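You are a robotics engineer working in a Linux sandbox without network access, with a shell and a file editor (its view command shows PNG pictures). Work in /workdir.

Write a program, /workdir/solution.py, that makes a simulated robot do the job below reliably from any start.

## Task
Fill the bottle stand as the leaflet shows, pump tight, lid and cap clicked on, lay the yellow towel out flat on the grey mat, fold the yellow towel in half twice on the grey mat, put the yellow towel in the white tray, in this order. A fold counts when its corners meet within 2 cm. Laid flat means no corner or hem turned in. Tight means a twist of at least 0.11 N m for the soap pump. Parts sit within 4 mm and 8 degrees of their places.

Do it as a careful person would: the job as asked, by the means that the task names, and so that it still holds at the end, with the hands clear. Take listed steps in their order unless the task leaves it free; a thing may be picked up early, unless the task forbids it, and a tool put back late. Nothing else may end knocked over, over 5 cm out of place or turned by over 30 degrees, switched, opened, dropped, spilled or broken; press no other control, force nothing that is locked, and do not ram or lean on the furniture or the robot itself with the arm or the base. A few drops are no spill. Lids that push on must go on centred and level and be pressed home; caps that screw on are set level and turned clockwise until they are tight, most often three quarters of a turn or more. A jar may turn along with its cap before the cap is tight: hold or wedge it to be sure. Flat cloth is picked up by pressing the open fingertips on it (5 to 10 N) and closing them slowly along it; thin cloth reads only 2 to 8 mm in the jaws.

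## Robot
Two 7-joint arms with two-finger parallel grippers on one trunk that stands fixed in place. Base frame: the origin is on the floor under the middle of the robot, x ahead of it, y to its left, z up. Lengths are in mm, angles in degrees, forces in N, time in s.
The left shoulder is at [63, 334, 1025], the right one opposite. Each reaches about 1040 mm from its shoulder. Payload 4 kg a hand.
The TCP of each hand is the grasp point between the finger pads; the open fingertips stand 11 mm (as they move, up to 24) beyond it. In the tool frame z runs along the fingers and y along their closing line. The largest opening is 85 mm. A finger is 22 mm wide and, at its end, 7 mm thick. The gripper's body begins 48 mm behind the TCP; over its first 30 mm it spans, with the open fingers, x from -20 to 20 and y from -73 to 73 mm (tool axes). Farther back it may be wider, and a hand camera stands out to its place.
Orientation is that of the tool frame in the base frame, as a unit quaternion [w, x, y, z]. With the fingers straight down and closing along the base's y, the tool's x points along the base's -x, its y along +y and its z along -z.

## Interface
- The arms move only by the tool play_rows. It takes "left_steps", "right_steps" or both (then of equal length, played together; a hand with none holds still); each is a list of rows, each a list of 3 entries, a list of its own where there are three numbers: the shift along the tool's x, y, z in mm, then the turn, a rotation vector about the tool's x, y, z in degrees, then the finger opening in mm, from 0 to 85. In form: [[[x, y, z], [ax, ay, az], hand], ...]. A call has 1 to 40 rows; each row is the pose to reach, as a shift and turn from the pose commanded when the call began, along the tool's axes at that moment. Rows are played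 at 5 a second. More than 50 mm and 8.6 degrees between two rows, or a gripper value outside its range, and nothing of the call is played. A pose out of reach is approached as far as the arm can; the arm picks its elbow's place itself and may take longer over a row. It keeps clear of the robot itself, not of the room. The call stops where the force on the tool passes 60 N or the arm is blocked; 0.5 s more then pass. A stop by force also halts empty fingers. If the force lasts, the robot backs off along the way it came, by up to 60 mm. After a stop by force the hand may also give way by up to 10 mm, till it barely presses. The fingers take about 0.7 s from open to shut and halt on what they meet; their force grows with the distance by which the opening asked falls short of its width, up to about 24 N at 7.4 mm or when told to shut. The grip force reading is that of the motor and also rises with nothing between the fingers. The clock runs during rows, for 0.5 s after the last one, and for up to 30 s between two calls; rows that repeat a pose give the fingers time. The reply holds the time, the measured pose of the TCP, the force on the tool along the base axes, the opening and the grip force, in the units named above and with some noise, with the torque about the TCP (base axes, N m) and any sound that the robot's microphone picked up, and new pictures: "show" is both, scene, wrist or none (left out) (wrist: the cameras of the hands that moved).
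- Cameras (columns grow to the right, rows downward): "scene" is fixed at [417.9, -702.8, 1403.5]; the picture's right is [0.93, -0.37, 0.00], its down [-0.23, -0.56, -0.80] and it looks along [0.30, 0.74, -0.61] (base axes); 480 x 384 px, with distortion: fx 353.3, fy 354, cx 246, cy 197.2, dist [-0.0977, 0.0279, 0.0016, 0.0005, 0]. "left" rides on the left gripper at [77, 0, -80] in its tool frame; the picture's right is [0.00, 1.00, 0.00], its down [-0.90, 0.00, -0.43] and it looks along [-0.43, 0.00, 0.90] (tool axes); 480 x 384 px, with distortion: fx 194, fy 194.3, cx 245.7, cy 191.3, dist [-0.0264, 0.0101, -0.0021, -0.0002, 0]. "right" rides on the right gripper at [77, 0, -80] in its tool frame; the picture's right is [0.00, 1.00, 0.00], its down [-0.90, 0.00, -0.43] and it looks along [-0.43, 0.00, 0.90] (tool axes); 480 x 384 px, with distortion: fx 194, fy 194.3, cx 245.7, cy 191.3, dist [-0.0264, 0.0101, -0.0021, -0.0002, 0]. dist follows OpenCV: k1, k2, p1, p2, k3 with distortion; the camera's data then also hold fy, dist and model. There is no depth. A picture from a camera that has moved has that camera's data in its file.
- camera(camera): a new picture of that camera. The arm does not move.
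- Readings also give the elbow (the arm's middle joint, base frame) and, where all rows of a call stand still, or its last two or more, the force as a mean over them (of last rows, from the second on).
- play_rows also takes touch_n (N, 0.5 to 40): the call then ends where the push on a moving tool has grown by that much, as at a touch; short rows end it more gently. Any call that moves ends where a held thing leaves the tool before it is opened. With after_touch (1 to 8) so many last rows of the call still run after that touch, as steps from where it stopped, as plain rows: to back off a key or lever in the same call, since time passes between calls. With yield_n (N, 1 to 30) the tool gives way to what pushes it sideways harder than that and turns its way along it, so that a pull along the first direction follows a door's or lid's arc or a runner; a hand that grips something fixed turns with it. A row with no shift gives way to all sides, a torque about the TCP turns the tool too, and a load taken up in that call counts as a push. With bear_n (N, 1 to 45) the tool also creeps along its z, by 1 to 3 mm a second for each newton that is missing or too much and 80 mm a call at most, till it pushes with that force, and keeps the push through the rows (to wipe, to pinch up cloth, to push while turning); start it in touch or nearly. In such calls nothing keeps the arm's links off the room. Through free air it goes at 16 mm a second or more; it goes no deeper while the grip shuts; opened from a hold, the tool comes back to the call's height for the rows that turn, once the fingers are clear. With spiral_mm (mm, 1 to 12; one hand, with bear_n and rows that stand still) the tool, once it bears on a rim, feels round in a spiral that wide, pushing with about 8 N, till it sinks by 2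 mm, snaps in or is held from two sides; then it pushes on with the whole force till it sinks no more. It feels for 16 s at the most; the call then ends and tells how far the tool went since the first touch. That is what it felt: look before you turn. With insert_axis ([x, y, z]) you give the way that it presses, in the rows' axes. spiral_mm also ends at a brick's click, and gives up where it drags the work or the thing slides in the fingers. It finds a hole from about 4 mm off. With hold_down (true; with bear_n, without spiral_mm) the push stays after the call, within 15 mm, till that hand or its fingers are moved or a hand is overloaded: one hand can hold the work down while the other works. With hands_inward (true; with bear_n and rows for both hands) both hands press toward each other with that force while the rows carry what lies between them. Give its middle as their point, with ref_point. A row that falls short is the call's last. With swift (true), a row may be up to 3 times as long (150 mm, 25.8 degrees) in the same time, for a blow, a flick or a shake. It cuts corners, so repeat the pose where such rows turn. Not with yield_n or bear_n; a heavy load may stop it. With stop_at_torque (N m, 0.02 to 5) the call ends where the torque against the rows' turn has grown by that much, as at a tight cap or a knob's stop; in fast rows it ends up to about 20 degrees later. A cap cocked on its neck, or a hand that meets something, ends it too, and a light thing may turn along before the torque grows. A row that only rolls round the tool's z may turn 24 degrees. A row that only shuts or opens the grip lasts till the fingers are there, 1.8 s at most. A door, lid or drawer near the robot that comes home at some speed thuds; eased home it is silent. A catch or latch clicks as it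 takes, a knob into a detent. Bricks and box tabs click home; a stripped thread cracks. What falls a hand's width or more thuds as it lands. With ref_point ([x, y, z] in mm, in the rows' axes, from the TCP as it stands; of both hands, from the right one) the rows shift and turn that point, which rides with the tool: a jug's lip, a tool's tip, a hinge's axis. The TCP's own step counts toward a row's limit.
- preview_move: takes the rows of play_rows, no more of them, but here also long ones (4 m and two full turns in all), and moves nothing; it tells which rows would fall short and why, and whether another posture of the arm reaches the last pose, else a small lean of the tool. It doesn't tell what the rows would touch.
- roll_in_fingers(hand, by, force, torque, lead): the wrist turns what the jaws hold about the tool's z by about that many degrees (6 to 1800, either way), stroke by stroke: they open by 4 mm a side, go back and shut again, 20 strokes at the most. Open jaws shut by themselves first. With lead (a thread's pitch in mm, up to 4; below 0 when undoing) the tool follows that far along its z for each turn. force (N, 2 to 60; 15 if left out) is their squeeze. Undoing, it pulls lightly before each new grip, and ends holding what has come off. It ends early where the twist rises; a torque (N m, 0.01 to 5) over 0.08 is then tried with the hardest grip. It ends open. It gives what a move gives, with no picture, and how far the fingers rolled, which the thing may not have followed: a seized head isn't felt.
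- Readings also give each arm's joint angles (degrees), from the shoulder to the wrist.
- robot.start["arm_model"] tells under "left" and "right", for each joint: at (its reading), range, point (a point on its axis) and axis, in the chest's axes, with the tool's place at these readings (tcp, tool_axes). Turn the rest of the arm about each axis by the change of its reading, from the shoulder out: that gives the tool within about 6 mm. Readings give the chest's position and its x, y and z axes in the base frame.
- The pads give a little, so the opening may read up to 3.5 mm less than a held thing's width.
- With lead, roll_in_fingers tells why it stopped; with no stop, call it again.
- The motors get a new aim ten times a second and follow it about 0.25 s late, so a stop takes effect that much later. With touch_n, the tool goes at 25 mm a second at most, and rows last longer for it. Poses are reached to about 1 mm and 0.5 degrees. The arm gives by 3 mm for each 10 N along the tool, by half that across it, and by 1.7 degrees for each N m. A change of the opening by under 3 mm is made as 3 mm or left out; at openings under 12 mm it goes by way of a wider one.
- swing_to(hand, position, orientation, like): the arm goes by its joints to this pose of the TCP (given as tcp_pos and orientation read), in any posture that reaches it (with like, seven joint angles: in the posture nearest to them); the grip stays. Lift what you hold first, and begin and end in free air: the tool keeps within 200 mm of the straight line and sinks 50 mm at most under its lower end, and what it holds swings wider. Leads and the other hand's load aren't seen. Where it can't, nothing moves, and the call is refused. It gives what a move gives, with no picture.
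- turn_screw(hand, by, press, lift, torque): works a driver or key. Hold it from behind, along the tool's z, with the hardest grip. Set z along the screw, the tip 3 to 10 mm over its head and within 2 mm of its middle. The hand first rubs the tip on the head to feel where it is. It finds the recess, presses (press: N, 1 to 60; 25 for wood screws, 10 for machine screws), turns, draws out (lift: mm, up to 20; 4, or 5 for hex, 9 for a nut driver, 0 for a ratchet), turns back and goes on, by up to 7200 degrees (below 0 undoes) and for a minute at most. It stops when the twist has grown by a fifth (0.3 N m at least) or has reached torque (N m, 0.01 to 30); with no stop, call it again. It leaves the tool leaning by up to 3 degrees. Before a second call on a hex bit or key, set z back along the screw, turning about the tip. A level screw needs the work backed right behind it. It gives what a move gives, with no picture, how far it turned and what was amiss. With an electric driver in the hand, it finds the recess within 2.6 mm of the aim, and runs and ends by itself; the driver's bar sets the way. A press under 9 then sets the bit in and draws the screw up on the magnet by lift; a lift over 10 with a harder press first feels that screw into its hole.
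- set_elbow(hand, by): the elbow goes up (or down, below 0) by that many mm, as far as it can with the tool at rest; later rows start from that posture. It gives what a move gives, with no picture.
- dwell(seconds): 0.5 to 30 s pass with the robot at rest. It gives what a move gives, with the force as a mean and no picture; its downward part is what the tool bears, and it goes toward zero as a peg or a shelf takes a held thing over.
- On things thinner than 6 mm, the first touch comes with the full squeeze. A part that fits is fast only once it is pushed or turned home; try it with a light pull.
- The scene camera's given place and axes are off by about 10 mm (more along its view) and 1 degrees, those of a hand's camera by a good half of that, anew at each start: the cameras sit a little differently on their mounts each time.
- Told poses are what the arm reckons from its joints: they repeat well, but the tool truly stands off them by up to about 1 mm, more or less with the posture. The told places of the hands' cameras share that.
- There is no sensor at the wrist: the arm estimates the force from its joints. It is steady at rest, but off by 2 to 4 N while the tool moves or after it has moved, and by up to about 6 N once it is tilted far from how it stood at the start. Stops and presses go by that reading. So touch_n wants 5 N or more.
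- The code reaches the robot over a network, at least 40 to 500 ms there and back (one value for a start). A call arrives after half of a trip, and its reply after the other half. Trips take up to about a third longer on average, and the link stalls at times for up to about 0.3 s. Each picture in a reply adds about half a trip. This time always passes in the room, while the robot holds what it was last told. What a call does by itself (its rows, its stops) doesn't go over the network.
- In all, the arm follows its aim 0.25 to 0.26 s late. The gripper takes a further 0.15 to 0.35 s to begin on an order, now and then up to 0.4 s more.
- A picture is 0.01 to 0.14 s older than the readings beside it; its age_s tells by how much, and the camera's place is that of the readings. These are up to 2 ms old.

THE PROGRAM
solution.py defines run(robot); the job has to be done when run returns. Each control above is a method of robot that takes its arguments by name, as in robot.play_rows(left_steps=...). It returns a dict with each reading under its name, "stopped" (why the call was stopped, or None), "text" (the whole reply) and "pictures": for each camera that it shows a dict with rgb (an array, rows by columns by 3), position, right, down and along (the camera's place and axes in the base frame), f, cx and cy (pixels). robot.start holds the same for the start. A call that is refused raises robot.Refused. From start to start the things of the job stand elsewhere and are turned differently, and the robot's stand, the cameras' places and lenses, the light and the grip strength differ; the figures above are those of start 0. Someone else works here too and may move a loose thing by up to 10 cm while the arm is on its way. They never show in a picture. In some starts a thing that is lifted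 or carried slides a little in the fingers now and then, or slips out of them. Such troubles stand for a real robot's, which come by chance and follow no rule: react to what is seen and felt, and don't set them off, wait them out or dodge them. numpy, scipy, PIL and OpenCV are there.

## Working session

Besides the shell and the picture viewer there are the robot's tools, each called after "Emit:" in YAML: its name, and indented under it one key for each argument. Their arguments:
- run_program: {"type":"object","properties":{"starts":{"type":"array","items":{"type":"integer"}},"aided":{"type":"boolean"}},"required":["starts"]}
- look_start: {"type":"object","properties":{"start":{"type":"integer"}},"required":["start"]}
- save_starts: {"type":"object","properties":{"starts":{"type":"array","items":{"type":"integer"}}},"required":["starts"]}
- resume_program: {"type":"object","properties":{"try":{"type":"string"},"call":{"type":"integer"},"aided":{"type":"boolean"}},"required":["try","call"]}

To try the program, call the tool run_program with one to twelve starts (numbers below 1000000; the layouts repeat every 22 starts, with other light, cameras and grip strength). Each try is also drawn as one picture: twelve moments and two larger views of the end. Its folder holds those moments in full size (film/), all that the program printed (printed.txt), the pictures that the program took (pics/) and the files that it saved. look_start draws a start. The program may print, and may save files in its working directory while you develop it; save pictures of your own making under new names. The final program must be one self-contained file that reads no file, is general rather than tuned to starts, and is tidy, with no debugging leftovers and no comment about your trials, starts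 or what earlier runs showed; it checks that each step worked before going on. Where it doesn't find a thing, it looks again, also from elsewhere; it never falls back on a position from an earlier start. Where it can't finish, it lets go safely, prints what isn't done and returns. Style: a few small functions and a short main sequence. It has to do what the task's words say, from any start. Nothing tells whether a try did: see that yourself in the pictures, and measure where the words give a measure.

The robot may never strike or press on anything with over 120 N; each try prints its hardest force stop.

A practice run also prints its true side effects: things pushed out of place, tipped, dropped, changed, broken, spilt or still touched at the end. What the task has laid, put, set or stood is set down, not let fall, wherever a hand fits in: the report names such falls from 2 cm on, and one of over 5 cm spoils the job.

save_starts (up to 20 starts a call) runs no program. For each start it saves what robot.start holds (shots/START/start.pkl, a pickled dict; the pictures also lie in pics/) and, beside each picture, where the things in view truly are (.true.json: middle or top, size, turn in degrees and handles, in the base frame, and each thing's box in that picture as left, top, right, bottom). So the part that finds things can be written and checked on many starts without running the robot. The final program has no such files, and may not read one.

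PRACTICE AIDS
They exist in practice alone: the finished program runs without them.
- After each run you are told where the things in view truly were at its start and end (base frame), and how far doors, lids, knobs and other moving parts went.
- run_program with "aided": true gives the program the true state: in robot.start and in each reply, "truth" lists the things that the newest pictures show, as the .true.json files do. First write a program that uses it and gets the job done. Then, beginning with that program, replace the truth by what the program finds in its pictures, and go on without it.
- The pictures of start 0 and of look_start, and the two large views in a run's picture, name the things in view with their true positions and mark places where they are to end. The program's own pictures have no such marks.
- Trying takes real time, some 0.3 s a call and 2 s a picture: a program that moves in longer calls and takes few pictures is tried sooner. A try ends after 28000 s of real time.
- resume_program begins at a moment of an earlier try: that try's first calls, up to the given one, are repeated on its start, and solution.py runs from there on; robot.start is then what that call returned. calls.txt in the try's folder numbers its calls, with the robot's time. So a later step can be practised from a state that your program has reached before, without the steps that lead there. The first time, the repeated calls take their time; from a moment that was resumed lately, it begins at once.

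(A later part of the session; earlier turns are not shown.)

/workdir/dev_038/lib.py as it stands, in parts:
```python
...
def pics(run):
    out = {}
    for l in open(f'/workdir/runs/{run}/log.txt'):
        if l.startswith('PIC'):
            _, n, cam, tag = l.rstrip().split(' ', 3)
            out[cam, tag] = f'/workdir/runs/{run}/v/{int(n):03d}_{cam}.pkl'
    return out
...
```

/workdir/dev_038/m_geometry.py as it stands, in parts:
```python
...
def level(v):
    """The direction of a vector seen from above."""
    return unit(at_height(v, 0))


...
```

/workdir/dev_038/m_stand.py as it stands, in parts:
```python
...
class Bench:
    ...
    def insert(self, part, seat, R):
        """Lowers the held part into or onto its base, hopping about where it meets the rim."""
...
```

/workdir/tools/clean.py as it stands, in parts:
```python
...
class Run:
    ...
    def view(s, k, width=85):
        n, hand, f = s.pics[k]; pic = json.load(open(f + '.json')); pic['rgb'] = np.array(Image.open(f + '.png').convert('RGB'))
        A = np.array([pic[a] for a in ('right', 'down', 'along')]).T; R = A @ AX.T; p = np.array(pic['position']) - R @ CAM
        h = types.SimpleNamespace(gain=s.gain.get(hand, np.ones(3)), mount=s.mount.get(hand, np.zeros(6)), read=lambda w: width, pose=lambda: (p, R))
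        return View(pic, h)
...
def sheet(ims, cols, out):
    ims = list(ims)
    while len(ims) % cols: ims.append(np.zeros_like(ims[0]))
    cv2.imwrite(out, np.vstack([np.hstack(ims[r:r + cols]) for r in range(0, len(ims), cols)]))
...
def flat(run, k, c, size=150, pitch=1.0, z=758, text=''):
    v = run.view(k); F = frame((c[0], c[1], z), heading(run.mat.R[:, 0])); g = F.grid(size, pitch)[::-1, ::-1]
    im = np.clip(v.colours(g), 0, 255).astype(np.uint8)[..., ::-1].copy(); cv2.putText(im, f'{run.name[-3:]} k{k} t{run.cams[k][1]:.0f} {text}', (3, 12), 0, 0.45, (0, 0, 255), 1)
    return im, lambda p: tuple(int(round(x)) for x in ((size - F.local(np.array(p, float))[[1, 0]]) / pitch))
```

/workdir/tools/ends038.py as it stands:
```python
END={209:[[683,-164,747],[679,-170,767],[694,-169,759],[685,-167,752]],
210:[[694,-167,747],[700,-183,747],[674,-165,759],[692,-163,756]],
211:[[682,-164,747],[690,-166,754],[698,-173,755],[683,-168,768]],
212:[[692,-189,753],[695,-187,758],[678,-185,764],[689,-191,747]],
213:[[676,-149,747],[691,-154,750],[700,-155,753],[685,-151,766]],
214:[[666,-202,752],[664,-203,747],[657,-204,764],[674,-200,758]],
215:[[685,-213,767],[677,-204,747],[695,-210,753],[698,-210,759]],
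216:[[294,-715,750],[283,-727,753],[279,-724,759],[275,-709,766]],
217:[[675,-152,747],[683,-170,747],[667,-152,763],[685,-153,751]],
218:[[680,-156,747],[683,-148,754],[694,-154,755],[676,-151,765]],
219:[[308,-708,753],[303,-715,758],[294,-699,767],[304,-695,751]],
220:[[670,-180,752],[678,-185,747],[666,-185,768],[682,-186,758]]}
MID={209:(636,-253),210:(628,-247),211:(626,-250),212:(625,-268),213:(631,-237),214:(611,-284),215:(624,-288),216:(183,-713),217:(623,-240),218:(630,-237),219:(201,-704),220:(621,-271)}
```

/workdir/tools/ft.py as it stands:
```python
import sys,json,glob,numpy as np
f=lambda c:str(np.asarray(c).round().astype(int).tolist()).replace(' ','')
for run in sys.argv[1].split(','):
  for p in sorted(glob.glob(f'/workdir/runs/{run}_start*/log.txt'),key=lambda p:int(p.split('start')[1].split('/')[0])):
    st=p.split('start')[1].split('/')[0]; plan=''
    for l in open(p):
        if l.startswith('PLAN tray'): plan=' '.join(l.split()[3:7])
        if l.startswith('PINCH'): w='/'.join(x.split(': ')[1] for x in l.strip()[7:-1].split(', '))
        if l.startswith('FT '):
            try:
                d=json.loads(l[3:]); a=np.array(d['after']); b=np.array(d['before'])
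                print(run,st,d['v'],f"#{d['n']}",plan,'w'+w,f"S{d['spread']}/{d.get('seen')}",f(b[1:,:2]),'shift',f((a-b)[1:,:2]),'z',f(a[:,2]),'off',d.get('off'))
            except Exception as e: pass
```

```bash
cd /workdir; sed -n '/def lifts/,/def best_lift/p' dev_025/m_towel.py | cut -c1-200; python3 tools/ft.py 031,032,034,035,036,037 | cut -c1-190; grep -h "^FT\|^F3\|^MOVE" runs/025_start*/log.txt | head -50 | cut -c1-220
```

```text
    def lifts(self, quarter, tray):
        """Plans that take the folded towel near its own corners and lay it in the tray."""
        to_spine, to_crease = level(quarter[3] - quarter[0]), level(quarter[1] - quarter[0])
        point, closing = quarter[0] + K['px'] * to_spine + K['py'] * to_crease, np.array([to_spine, to_crease]).T @ toward(K['phi'])[:2]
        pinches = [(hand, pinch_at(hand, point, heading(closing) + side, K['open3'], K['sweep3'] * (K['open3'] / 2 - 7) * closing))
                   for hand, side in product(self.rig.hands, (90, -90))]
        for (hand, pinch), azimuth in product(pinches, range(0, 360, 90)):
            point = pinch.point + pinch.sweep
            inward, length, twist = level(quarter[2] - point), norm(quarter[2] - point), wrap(heading(tray.R[:, 0]) + azimuth - heading(to_spine))
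            end = at_height(tray.p, self.top + 10) + turn(twist * UP) @ (point - quarter.mean(0))
            down = descent(end, turn(twist * UP) @ inward, length, K['drag3'], K['back'])
            lifted, top = point + 0.6 * length * inward + (length + 60) * UP, at_height(down[0], self.top + length + 60)
            steps = [(point + 15 * inward + 60 * UP, 0), (lifted, 0), *((lifted + (top - lifted) * s, s) for s in (0.25, 0.5, 0.75, 1, 1, 1)), *((p, 1) for p in down)]
            yield abs(twist), {hand: (pinch, held_way(hand, [(p, heading(pinch.axes[:, 0]) + share * twist) for p, share in steps]))}

    def best_lift(self, quarter, tray):
034 3 R #214 right -92 0 -4 w14.0 S29/13 [[11,0],[13,-1],[6,-10]] shift [[-4,28],[-3,25],[-10,31]] z [2,4,10,28] off [-4.0, 5.0]
034 8 S #175 right -81 0 -9 w18.1 S47/12 [[12,-1],[17,-7],[6,-11]] shift [[-25,46],[-25,48],[-25,49]] z [3,3,18,24] off [-2.0, -6.0]
034 13 N #170 right -82 0 -8 w19.2 S18/12 [[10,4],[19,-2],[7,1]] shift [[-5,-4],[-7,-5],[-12,-6]] z [5,11,13,25] off [-5.0, 7.0]
034 32 S #188 right -86 0 -6 w15.2 S16/19 [[5,-4],[18,3],[12,2]] shift [[-9,1],[-13,3],[-23,8]] z [3,9,10,22] off [-1.0, -7.0]
034 54 N #119 right -84 0 -7 w17.2 S13/14 [[8,1],[16,7],[7,-2]] shift [[-5,-1],[-13,-1],[-16,6]] z [3,9,13,22] off [0.0, 2.0]
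035 3 X #121 right -101 0 -21 w13.6 S28/19 [[0,8],[19,9],[3,11]] shift [[-6,-6],[2,-16],[5,-13]] z [3,8,4,20] off [-22.0, 12.0]
035 5 H #139 right -94 0 26 w18.4 S17/16 [[8,-1],[2,3],[-7,1]] shift [[-1,-6],[3,-9],[-2,-8]] z [4,9,16,21] off [14.0, 10.0]
035 8 C #206 right -91 0 2 w17.6 S19/21 [[-1,3],[5,5],[-11,11]] shift [[5,-10],[4,-9],[2,-10]] z [4,10,18,24] off [-3.0, 3.0]
035 10 H #137 right -98 0 -21 w16.1 S14/16 [[7,2],[17,6],[4,8]] shift [[-13,-5],[-12,-3],[-13,-1]] z [3,9,14,21] off [-10.0, 7.0]
035 16 D #226 right -97 0 -16 w15.7 S21/23 [[2,-1],[5,2],[-14,9]] shift [[0,-8],[-2,-8],[-3,-8]] z [4,9,14,18] off [-10.0, 10.0]
035 18 D #104 right -132 0 -26 w18.0 S19/21 [[15,2],[9,5],[7,7]] shift [[0,-12],[-4,-8],[-9,-7]] z [3,7,14,22] off [-3.0, 6.0]
035 25 X #224 right -105 0 -14 w13.7 S29/78 [[5,12],[10,5],[-14,-3]] shift [[-2,-6],[-7,-4],[-12,5]] z [3,15,22,25] off [-9.0, 4.0]
035 32 H #120 right -99 0 -20 w16.0 S16/20 [[-2,15],[8,16],[-7,15]] shift [[-5,-4],[-4,-11],[-4,-3]] z [3,8,12,21] off [-14.0, 14.0]
035 35 C #119 right -90 0 2 w15.6 S13/13 [[3,5],[6,9],[-6,5]] shift [[3,-8],[7,-9],[8,-6]] z [3,9,15,21] off [2.0, 10.0]
036 100 - #438 right -92 0 -2 w15.6 S20/16 [[8,9],[16,16],[4,14]] shift [[-2,-4],[-2,-2],[-4,-2]] z [3,8,12,21] off [-4.0, 2.0]
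036 102 - #487 right -91 0 -3 w16.8 S25/13 [[7,12],[7,23],[-3,16]] shift [[-1,-2],[1,0],[0,4]] z [3,7,4,17] off [-2.0, 4.0]
036 103 - #449 right -93 0 10 w15.2 S44/16 [[11,0],[14,3],[1,11]] shift [[31,-8],[30,-9],[30,-11]] z [3,3,8,18] off [-11.0, 3.0]
036 107 - #412 right -91 0 0 w18.0 S40/13 [[3,3],[6,6],[-11,4]] shift [[31,-11],[34,-12],[40,-14]] z [3,4,9,28] off [-6.0, 0.0]
036 110 - #474 right -90 0 -4 w18.4 S35/12 [[1,8],[4,10],[-10,7]] shift [[27,-13],[31,-15],[33,-14]] z [3,6,10,27] off [-7.0, 7.0]
037 113 - #124 right -121 8 -10 w16.7 S15/15 [[3,2],[7,-3],[-8,0]] shift [[-3,-2],[-2,-1],[-2,-4]] z [3,9,16,23] off [10.0, 18.0]
037 114 - #439 right -125 4 -4 w17.2 S16/17 [[5,7],[7,4],[-6,6]] shift [[-2,-5],[-1,-4],[-3,0]] z [3,9,14,20] off [-10.0, -1.0]
037 116 - #204 right -132 8 0 w13.9 S36/13 [[6,2],[18,-3],[1,2]] shift [[14,-5],[17,-3],[20,-6]] z [3,3,3,17] off [3.0, 16.0]
037 119 - #133 right -121 8 -7 w15.6 S22/21 [[4,-2],[5,0],[-13,5]] shift [[-4,2],[-1,0],[-3,5]] z [3,9,15,18] off [-9.0, -7.0]
037 119 - #355 right -124 8 -4 w15.6 S21/18 [[5,15],[12,12],[-4,11]] shift [[-4,1],[-3,1],[-6,8]] z [3,7,13,18] off [-6.0, -1.0]
037 121 - #264 right -123 4 -4 w14.7 S16/44 [[11,2],[16,8],[5,5]] shift [[-3,-7],[-7,-4],[-10,-2]] z [3,9,13,20] off [-2.0, 0.0]
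037 124 - #177 right -126 4 -3 w14.0 S14/15 [[8,1],[18,-3],[6,-2]] shift [[-2,-6],[-5,-2],[-6,-1]] z [3,8,14,22] off [-9.0, 0.0]
037 131 - #455 right -152 0 -23 w14.8 S19/17 [[9,2],[8,-2],[-5,-5]] shift [[-4,-7],[-6,-4],[-9,1]] z [6,10,15,22] off [2.0, 3.0]
037 137 - #139 right -119 0 -12 w16.0 S14/14 [[10,-3],[15,0],[9,-3]] shift [[-11,5],[-13,8],[-21,11]] z [3,8,13,19] off [1.0, -3.0]
037 137 - #383 right -119 0 -12 w15.7 S17/18 [[3,2],[13,-4],[2,-8]] shift [[-4,3],[-6,7],[-12,11]] z [3,8,15,20] off [2.0, -6.0]
F3 {"n": 342, "t": 721.9, "v": "c011", "ok": false, "spread": [32, 113], "before": [[0, 0, 3], [10, 2, 7], [32, 0, 6], [24, -17, 24]], "pinched": [[-35, -27, 2], [-26, -29, 6], [-6, -36, 3], [-20, -51, 6]], "off": [-7.0,
F3 {"n": 116, "t": 223.3, "v": "f110", "ok": true, "spread": [34, 33], "before": [[0, 0, 6], [10, -1, 11], [11, -9, 15], [-16, 13, 24]], "pinched": [[-57, -3, 3], [-51, -2, 4], [-47, -8, 8], [-64, 5, 66]], "off": [7.0, -
F3 {"n": 133, "t": 264.3, "v": "C101", "ok": true, "spread": [33, 29], "before": [[0, 0, 3], [12, 0, 9], [21, -10, 12], [-4, 14, 23]], "pinched": [[-26, -21, 3], [-16, -19, 8], [-9, -20, 11], [-32, -7, 10]], "off": [-0.0
F3 {"n": 155, "t": 316.8, "v": "k101", "ok": true, "spread": [29, 40], "before": [[0, 0, 3], [10, 2, 12], [8, -10, 17], [-12, 11, 20]], "pinched": [[-12, -15, 3], [-4, -16, 8], [-11, -30, 12], [-25, -5, 13]], "off": [15.
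F3 {"n": 172, "t": 358.7, "v": "F101", "ok": true, "spread": [40, 124], "before": [[0, 0, 5], [0, 1, 12], [-8, -14, 15], [-40, 3, 13]], "pinched": [[-26, 8, 5], [-24, 9, 12], [-29, -8, 22], [-47, 18, 12]], "off": [7.0, 5
F3 {"n": 341, "t": 717.9, "v": "c100", "ok": true, "spread": [34, 36], "before": [[0, 0, 6], [7, -14, 14], [-22, 3, 6], [-24, -6, 20]], "pinched": [[-26, 5, 4], [-24, -20, 11], [-46, -17, 12], [-50, -26, 18]], "off": [-0
F3 {"n": 358, "t": 753.9, "v": "f100", "ok": true, "spread": [36, 37], "before": [[0, 0, 6], [-11, -23, 10], [-29, -22, 8], [-13, -5, 19]], "pinched": [[-8, -7, 3], [-28, -23, 13], [-41, -21, 21], [-27, 5, 33]], "off": [
F3 {"n": 364, "t": 761.4, "v": "C000", "ok": false, "spread": [37, 37], "before": [[0, 0, 5], [-24, -6, 12], [-37, 7, 8], [-21, 27, 23]], "pinched": null, "off": [63.0, 309.0], "there": false, "top": 787.0, "size": [145.
F3 {"n": 153, "t": 311.3, "v": "F000", "ok": true, "spread": [36, 38], "before": [[0, 0, 6], [11, -2, 15], [-13, 1, 19], [-25, 3, 24]], "pinched": [[-17, 1, 3], [-10, -1, 10], [-31, 2, 24], [-35, 1, 48]], "off": [-1.0, 3
F3 {"n": 170, "t": 348.3, "v": "c000", "ok": true, "spread": [38, 127], "before": [[0, 0, 3], [38, 7, 5], [18, 9, 13], [18, 5, 21]], "pinched": [[-18, -20, 2], [13, 0, 9], [-1, -9, 27], [0, -11, 33]], "off": [-5.0, 9.0],
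F3 {"n": 339, "t": 732.4, "v": "f010", "ok": true, "spread": [29, 40], "before": [[0, 0, 3], [4, 15, 4], [10, 27, 3], [-5, 27, 13]], "pinched": [[-56, 3, 2], [-55, 18, 3], [-50, 32, 3], [-54, 30, 19]], "off": [-2.0, -11.
F3 {"n": 356, "t": 768.2, "v": "C010", "ok": true, "spread": [40, 79], "before": [[0, 0, 2], [15, 14, 3], [29, 28, 3], [19, 31, 9]], "pinched": [[-63, -43, 6], [-54, -31, 3], [-39, -15, 3], [-49, -14, 8]], "off": [-12.0,
F3 {"n": 135, "t": 276.9, "v": "F101", "ok": true, "spread": [18, 44], "before": [[0, 0, 5], [8, 0, 11], [-1, 10, 15], [-9, -6, 25]], "pinched": [[-31, 8, 2], [-24, 5, 9], [-32, 16, 14], [-39, 0, 16]], "off": [4.0, 4.0],
F3 {"n": 119, "t": 253.2, "v": "c010", "ok": true, "spread": [14, 24], "before": [[0, 0, 3], [13, 2, 8], [14, -1, 14], [1, 3, 24]], "pinched": [[-50, -41, 3], [-39, -38, 3], [-34, -42, 8], [-40, -36, 16]], "off": [-2.0, 
F3 {"n": 146, "t": 319.7, "v": "f101", "ok": false, "spread": [24, 27], "before": [[0, 0, 3], [9, -20, 5], [7, -18, 11], [7, 4, 11]], "pinched": [[-17, 2, 3], [-11, -20, 4], [-13, -18, 9], [-4, 6, 13]], "off": [-3.0, -5.
F3 {"n": 164, "t": 368.4, "v": "C000", "ok": true, "spread": [27, 26], "before": [[0, 0, 3], [5, -15, 9], [3, -13, 14], [5, 12, 19]], "pinched": [[-27, -31, 3], [-27, -44, 10], [-27, -41, 15], [-20, -18, 8]], "off": [-7.
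F3 {"n": 186, "t": 419.7, "v": "k000", "ok": true, "spread": [26, 40], "before": [[0, 0, 3], [5, -13, 9], [3, -12, 14], [3, 14, 19]], "pinched": [[1, -16, 3], [-11, -27, 13], [-14, -31, 19], [-13, -5, 11]], "off": [0.0, 
F3 {"n": 284, "t": 642.1, "v": "k101", "ok": false, "spread": [32, 28], "before": [[0, 0, 6], [-3, 12, 14], [-15, 17, 14], [-32, 8, 24]], "pinched": [[-13, -2, 6], [-24, 1, 8], [-31, -1, 12], [-45, -6, 53]], "off": [212.
F3 {"n": 306, "t": 690.0, "v": "F011", "ok": true, "spread": [28, 38], "before": [[0, 0, 6], [-9, 5, 9], [-13, 7, 14], [-28, 0, 36]], "pinched": [[-53, 10, 7], [-65, 16, 12], [-65, 17, 19], [-67, 11, 48]], "off": [2.0, -
F3 {"n": 323, "t": 729.5, "v": "c110", "ok": true, "spread": [38, 118], "before": [[0, 0, 7], [-13, 18, 6], [-19, 24, 12], [-33, 18, 18]], "pinched": [[-38, -20, 7], [-53, -13, 8], [-60, -12, 13], [-64, -24, 19]], "off":
F3 {"n": 133, "t": 295.9, "v": "f101", "ok": true, "spread": [26, 21], "before": [[0, 0, 3], [3, 3, 12], [3, -15, 17], [-10, -20, 21]], "pinched": [[-25, 2, 3], [-29, 6, 9], [-27, -11, 12], [-41, -15, 13]], "off": [0.0, 
F3 {"n": 150, "t": 332.8, "v": "C110", "ok": true, "spread": [21, 23], "before": [[0, 0, 4], [-2, 2, 10], [10, -16, 17], [-5, -13, 20]], "pinched": [[-50, -48, 3], [-50, -46, 9], [-38, -62, 15], [-48, -60, 18]], "off": [
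F3 {"n": 165, "t": 358.4, "v": "k010", "ok": false, "spread": [23, 25], "before": [[0, 0, 4], [1, 3, 10], [11, -18, 19], [4, -12, 20]], "pinched": [[1, -1, 4], [6, 0, 13], [-19, -59, 23], [-26, -51, 19]], "off": [56.0, 3
F3 {"n": 187, "t": 406.4, "v": "F101", "ok": true, "spread": [25, 25], "before": [[0, 0, 3], [7, 1, 11], [6, -24, 15], [1, -18, 17]], "pinched": [[-34, 3, 3], [-26, 4, 5], [-26, -16, 7], [-33, -10, 12]], "off": [-3.0, 0.
```

```bash
cd /workdir; cat > /tmp/e2.py <<'E'
import sys; sys.path.insert(0,'/workdir/tools')
from clean import *
from ends038 import *
ims=[]
for n in (210,217,213,215,216):
    r=Run(f'038_start{n}'); close=[k for k in range(len(r.pics)-22,len(r.pics)) if r.view(k).position[2]<975]
    for k in close[-5:-1]:
        v=r.view(k); h=[p for p in [0]][0]
        c=v.position+15*level(v.position-np.array([63,334*(1 if r.pics[k][1]=='left' else -1),0]))
        im,P=flat(r,k,c,62,0.4,756); ims.append(im)
sheet([ims[i*4+j] for j in range(4) for i in range(5)],5,'viz/e2.png')
E
python3 /tmp/e2.py
```

```text
(no output)
```

View /workdir/viz/e2.png

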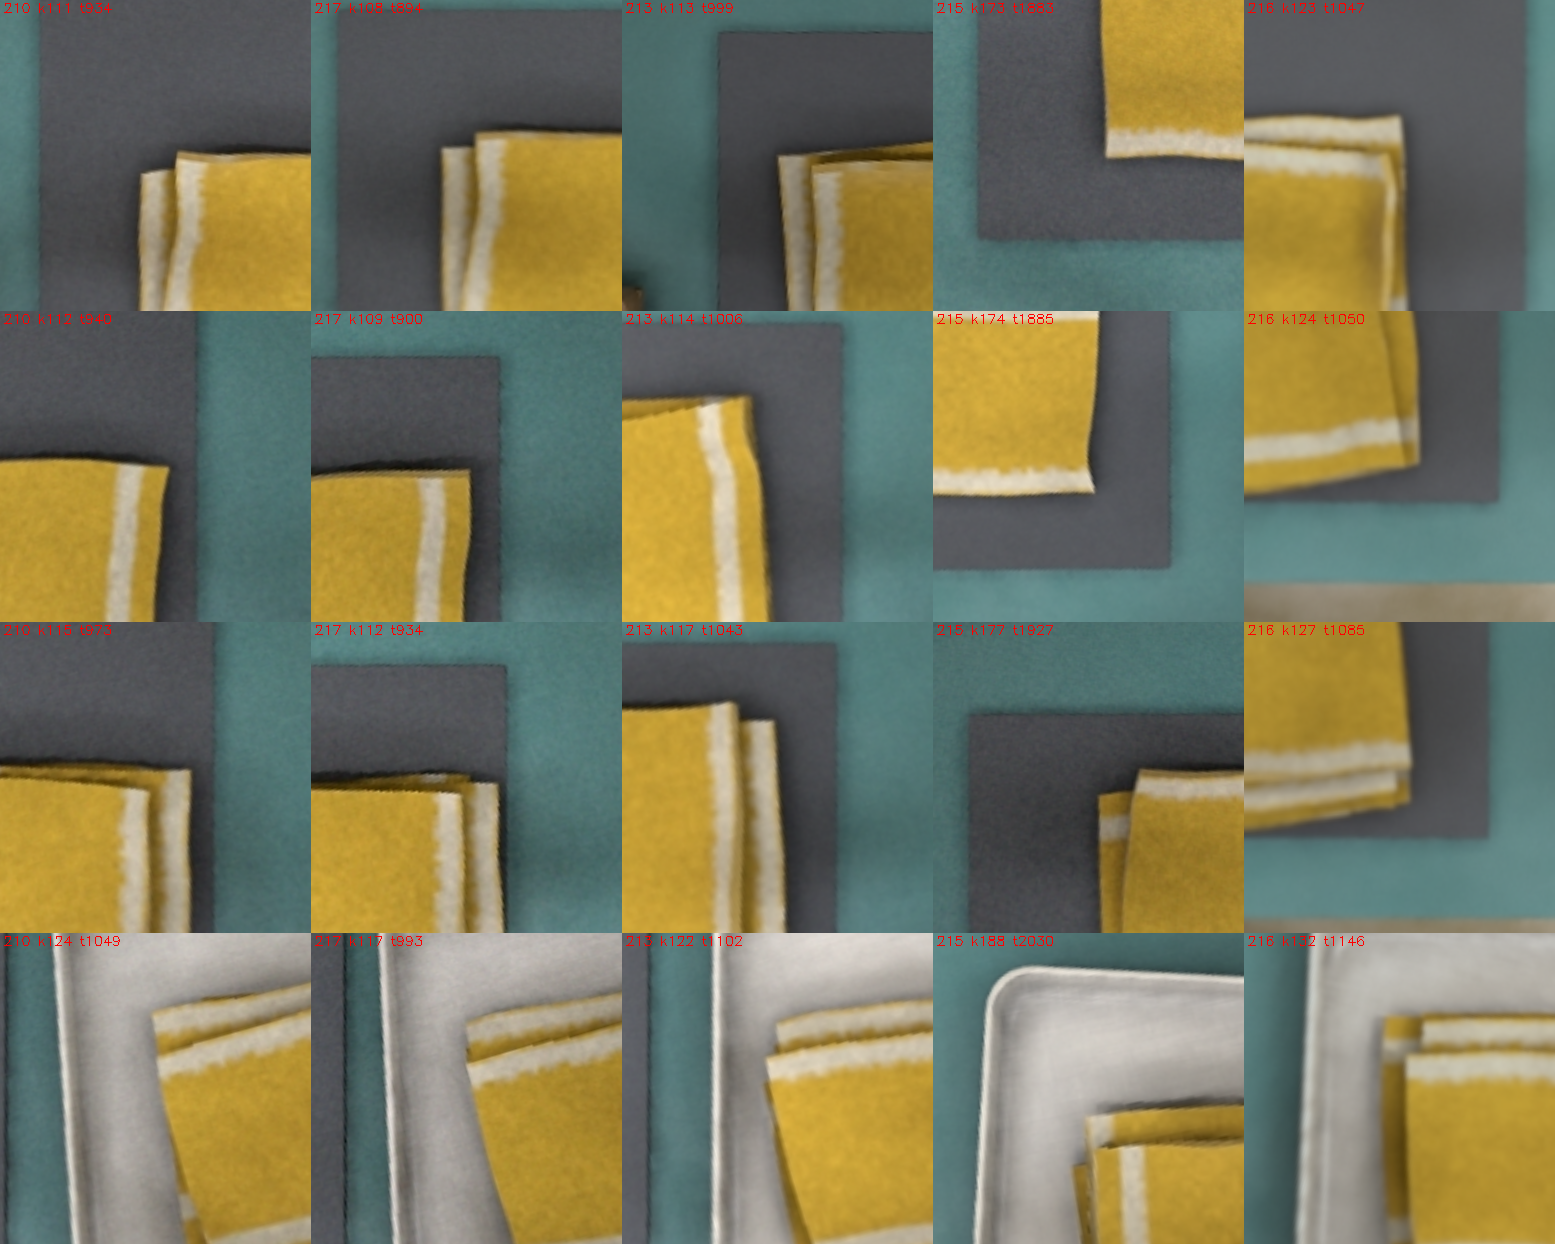

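```bash
cd /workdir; ls dev; wc -l dev/*.py solution.py; cat tools/build.sh; cat tools/final.py
```

```text
base0.py
devlog.py
lay_try.py
lib.py
m_geometry.py
m_main.py
m_motion.py
m_stand.py
m_things.py
m_towel.py
m_view.py
old2_motion.py
old2_view.py
old_motion.py
old_towel.py
x1.py
x10.py
x11.py
x12.py
x13.py
x14.py
x15.py
x16.py
x17.py
x18.py
x19.py
x2.py
x20.py
x21.py
x22.py
x23.py
x24.py
x25.py
x3.py
x4.py
x5.py
x6.py
x7.py
x8.py
x9.py
xc.py
xt.py
    31 dev/base0.py
    47 dev/devlog.py
    31 dev/lay_try.py
    30 dev/lib.py
   170 dev/m_geometry.py
    51 dev/m_main.py
   225 dev/m_motion.py
   523 dev/m_stand.py
   118 dev/m_things.py
   794 dev/m_towel.py
   188 dev/m_view.py
   273 dev/old2_motion.py
   190 dev/old2_view.py
   177 dev/old_motion.py
   363 dev/old_towel.py
    23 dev/x1.py
     9 dev/x10.py
    15 dev/x11.py
    17 dev/x12.py
    16 dev/x13.py
    17 dev/x14.py
    17 dev/x15.py
    16 dev/x16.py
    22 dev/x17.py
    16 dev/x18.py
    14 dev/x19.py
    34 dev/x2.py
    16 dev/x20.py
    15 dev/x21.py
     6 dev/x22.py
    15 dev/x23.py
     8 dev/x24.py
    20 dev/x25.py
    62 dev/x3.py
    63 dev/x4.py
    78 dev/x5.py
    80 dev/x6.py
    34 dev/x7.py
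    30 dev/x8.py
    40 dev/x9.py
    77 dev/xc.py
    52 dev/xt.py
  2029 solution.py
  6052 total
cd /workdir; x=$1; cat dev/m_geometry.py dev/m_motion.py dev/m_view.py dev/m_things.py dev/m_stand.py dev/m_towel.py dev/m_main.py dev/devlog.py dev/xt.py dev/$x.py > solution.py; python3 -m py_compile solution.py && wc -l solution.py
import ast,re
src=''.join(open(f'/workdir/dev/m_{m}.py').read() for m in 'geometry motion view things stand towel main'.split())
lines=src.split('\n'); drop=set()
for node in ast.walk(ast.parse(src)):
    if isinstance(node,ast.Expr) and isinstance(node.value,ast.Call) and isinstance(node.value.func,ast.Name) and re.match(r'log$|report',node.value.func.id):
        assert re.match(r'\s*(log|report\w*)\(',lines[node.lineno-1]),lines[node.lineno-1]
        drop|=set(range(node.lineno-1,node.end_lineno))
out='\n'.join(l for k,l in enumerate(lines) if k not in drop)
out=re.sub(r'\n*(\n# -{20,})',r'\n\n\1',out).lstrip('\n')
out=re.sub(r'\n{4,}','\n\n\n',out)
ast.parse(out); open('/workdir/solution.py','w').write(out); print(out.count('\n'),'lines, longest',max(map(len,out.split('\n'))))
```

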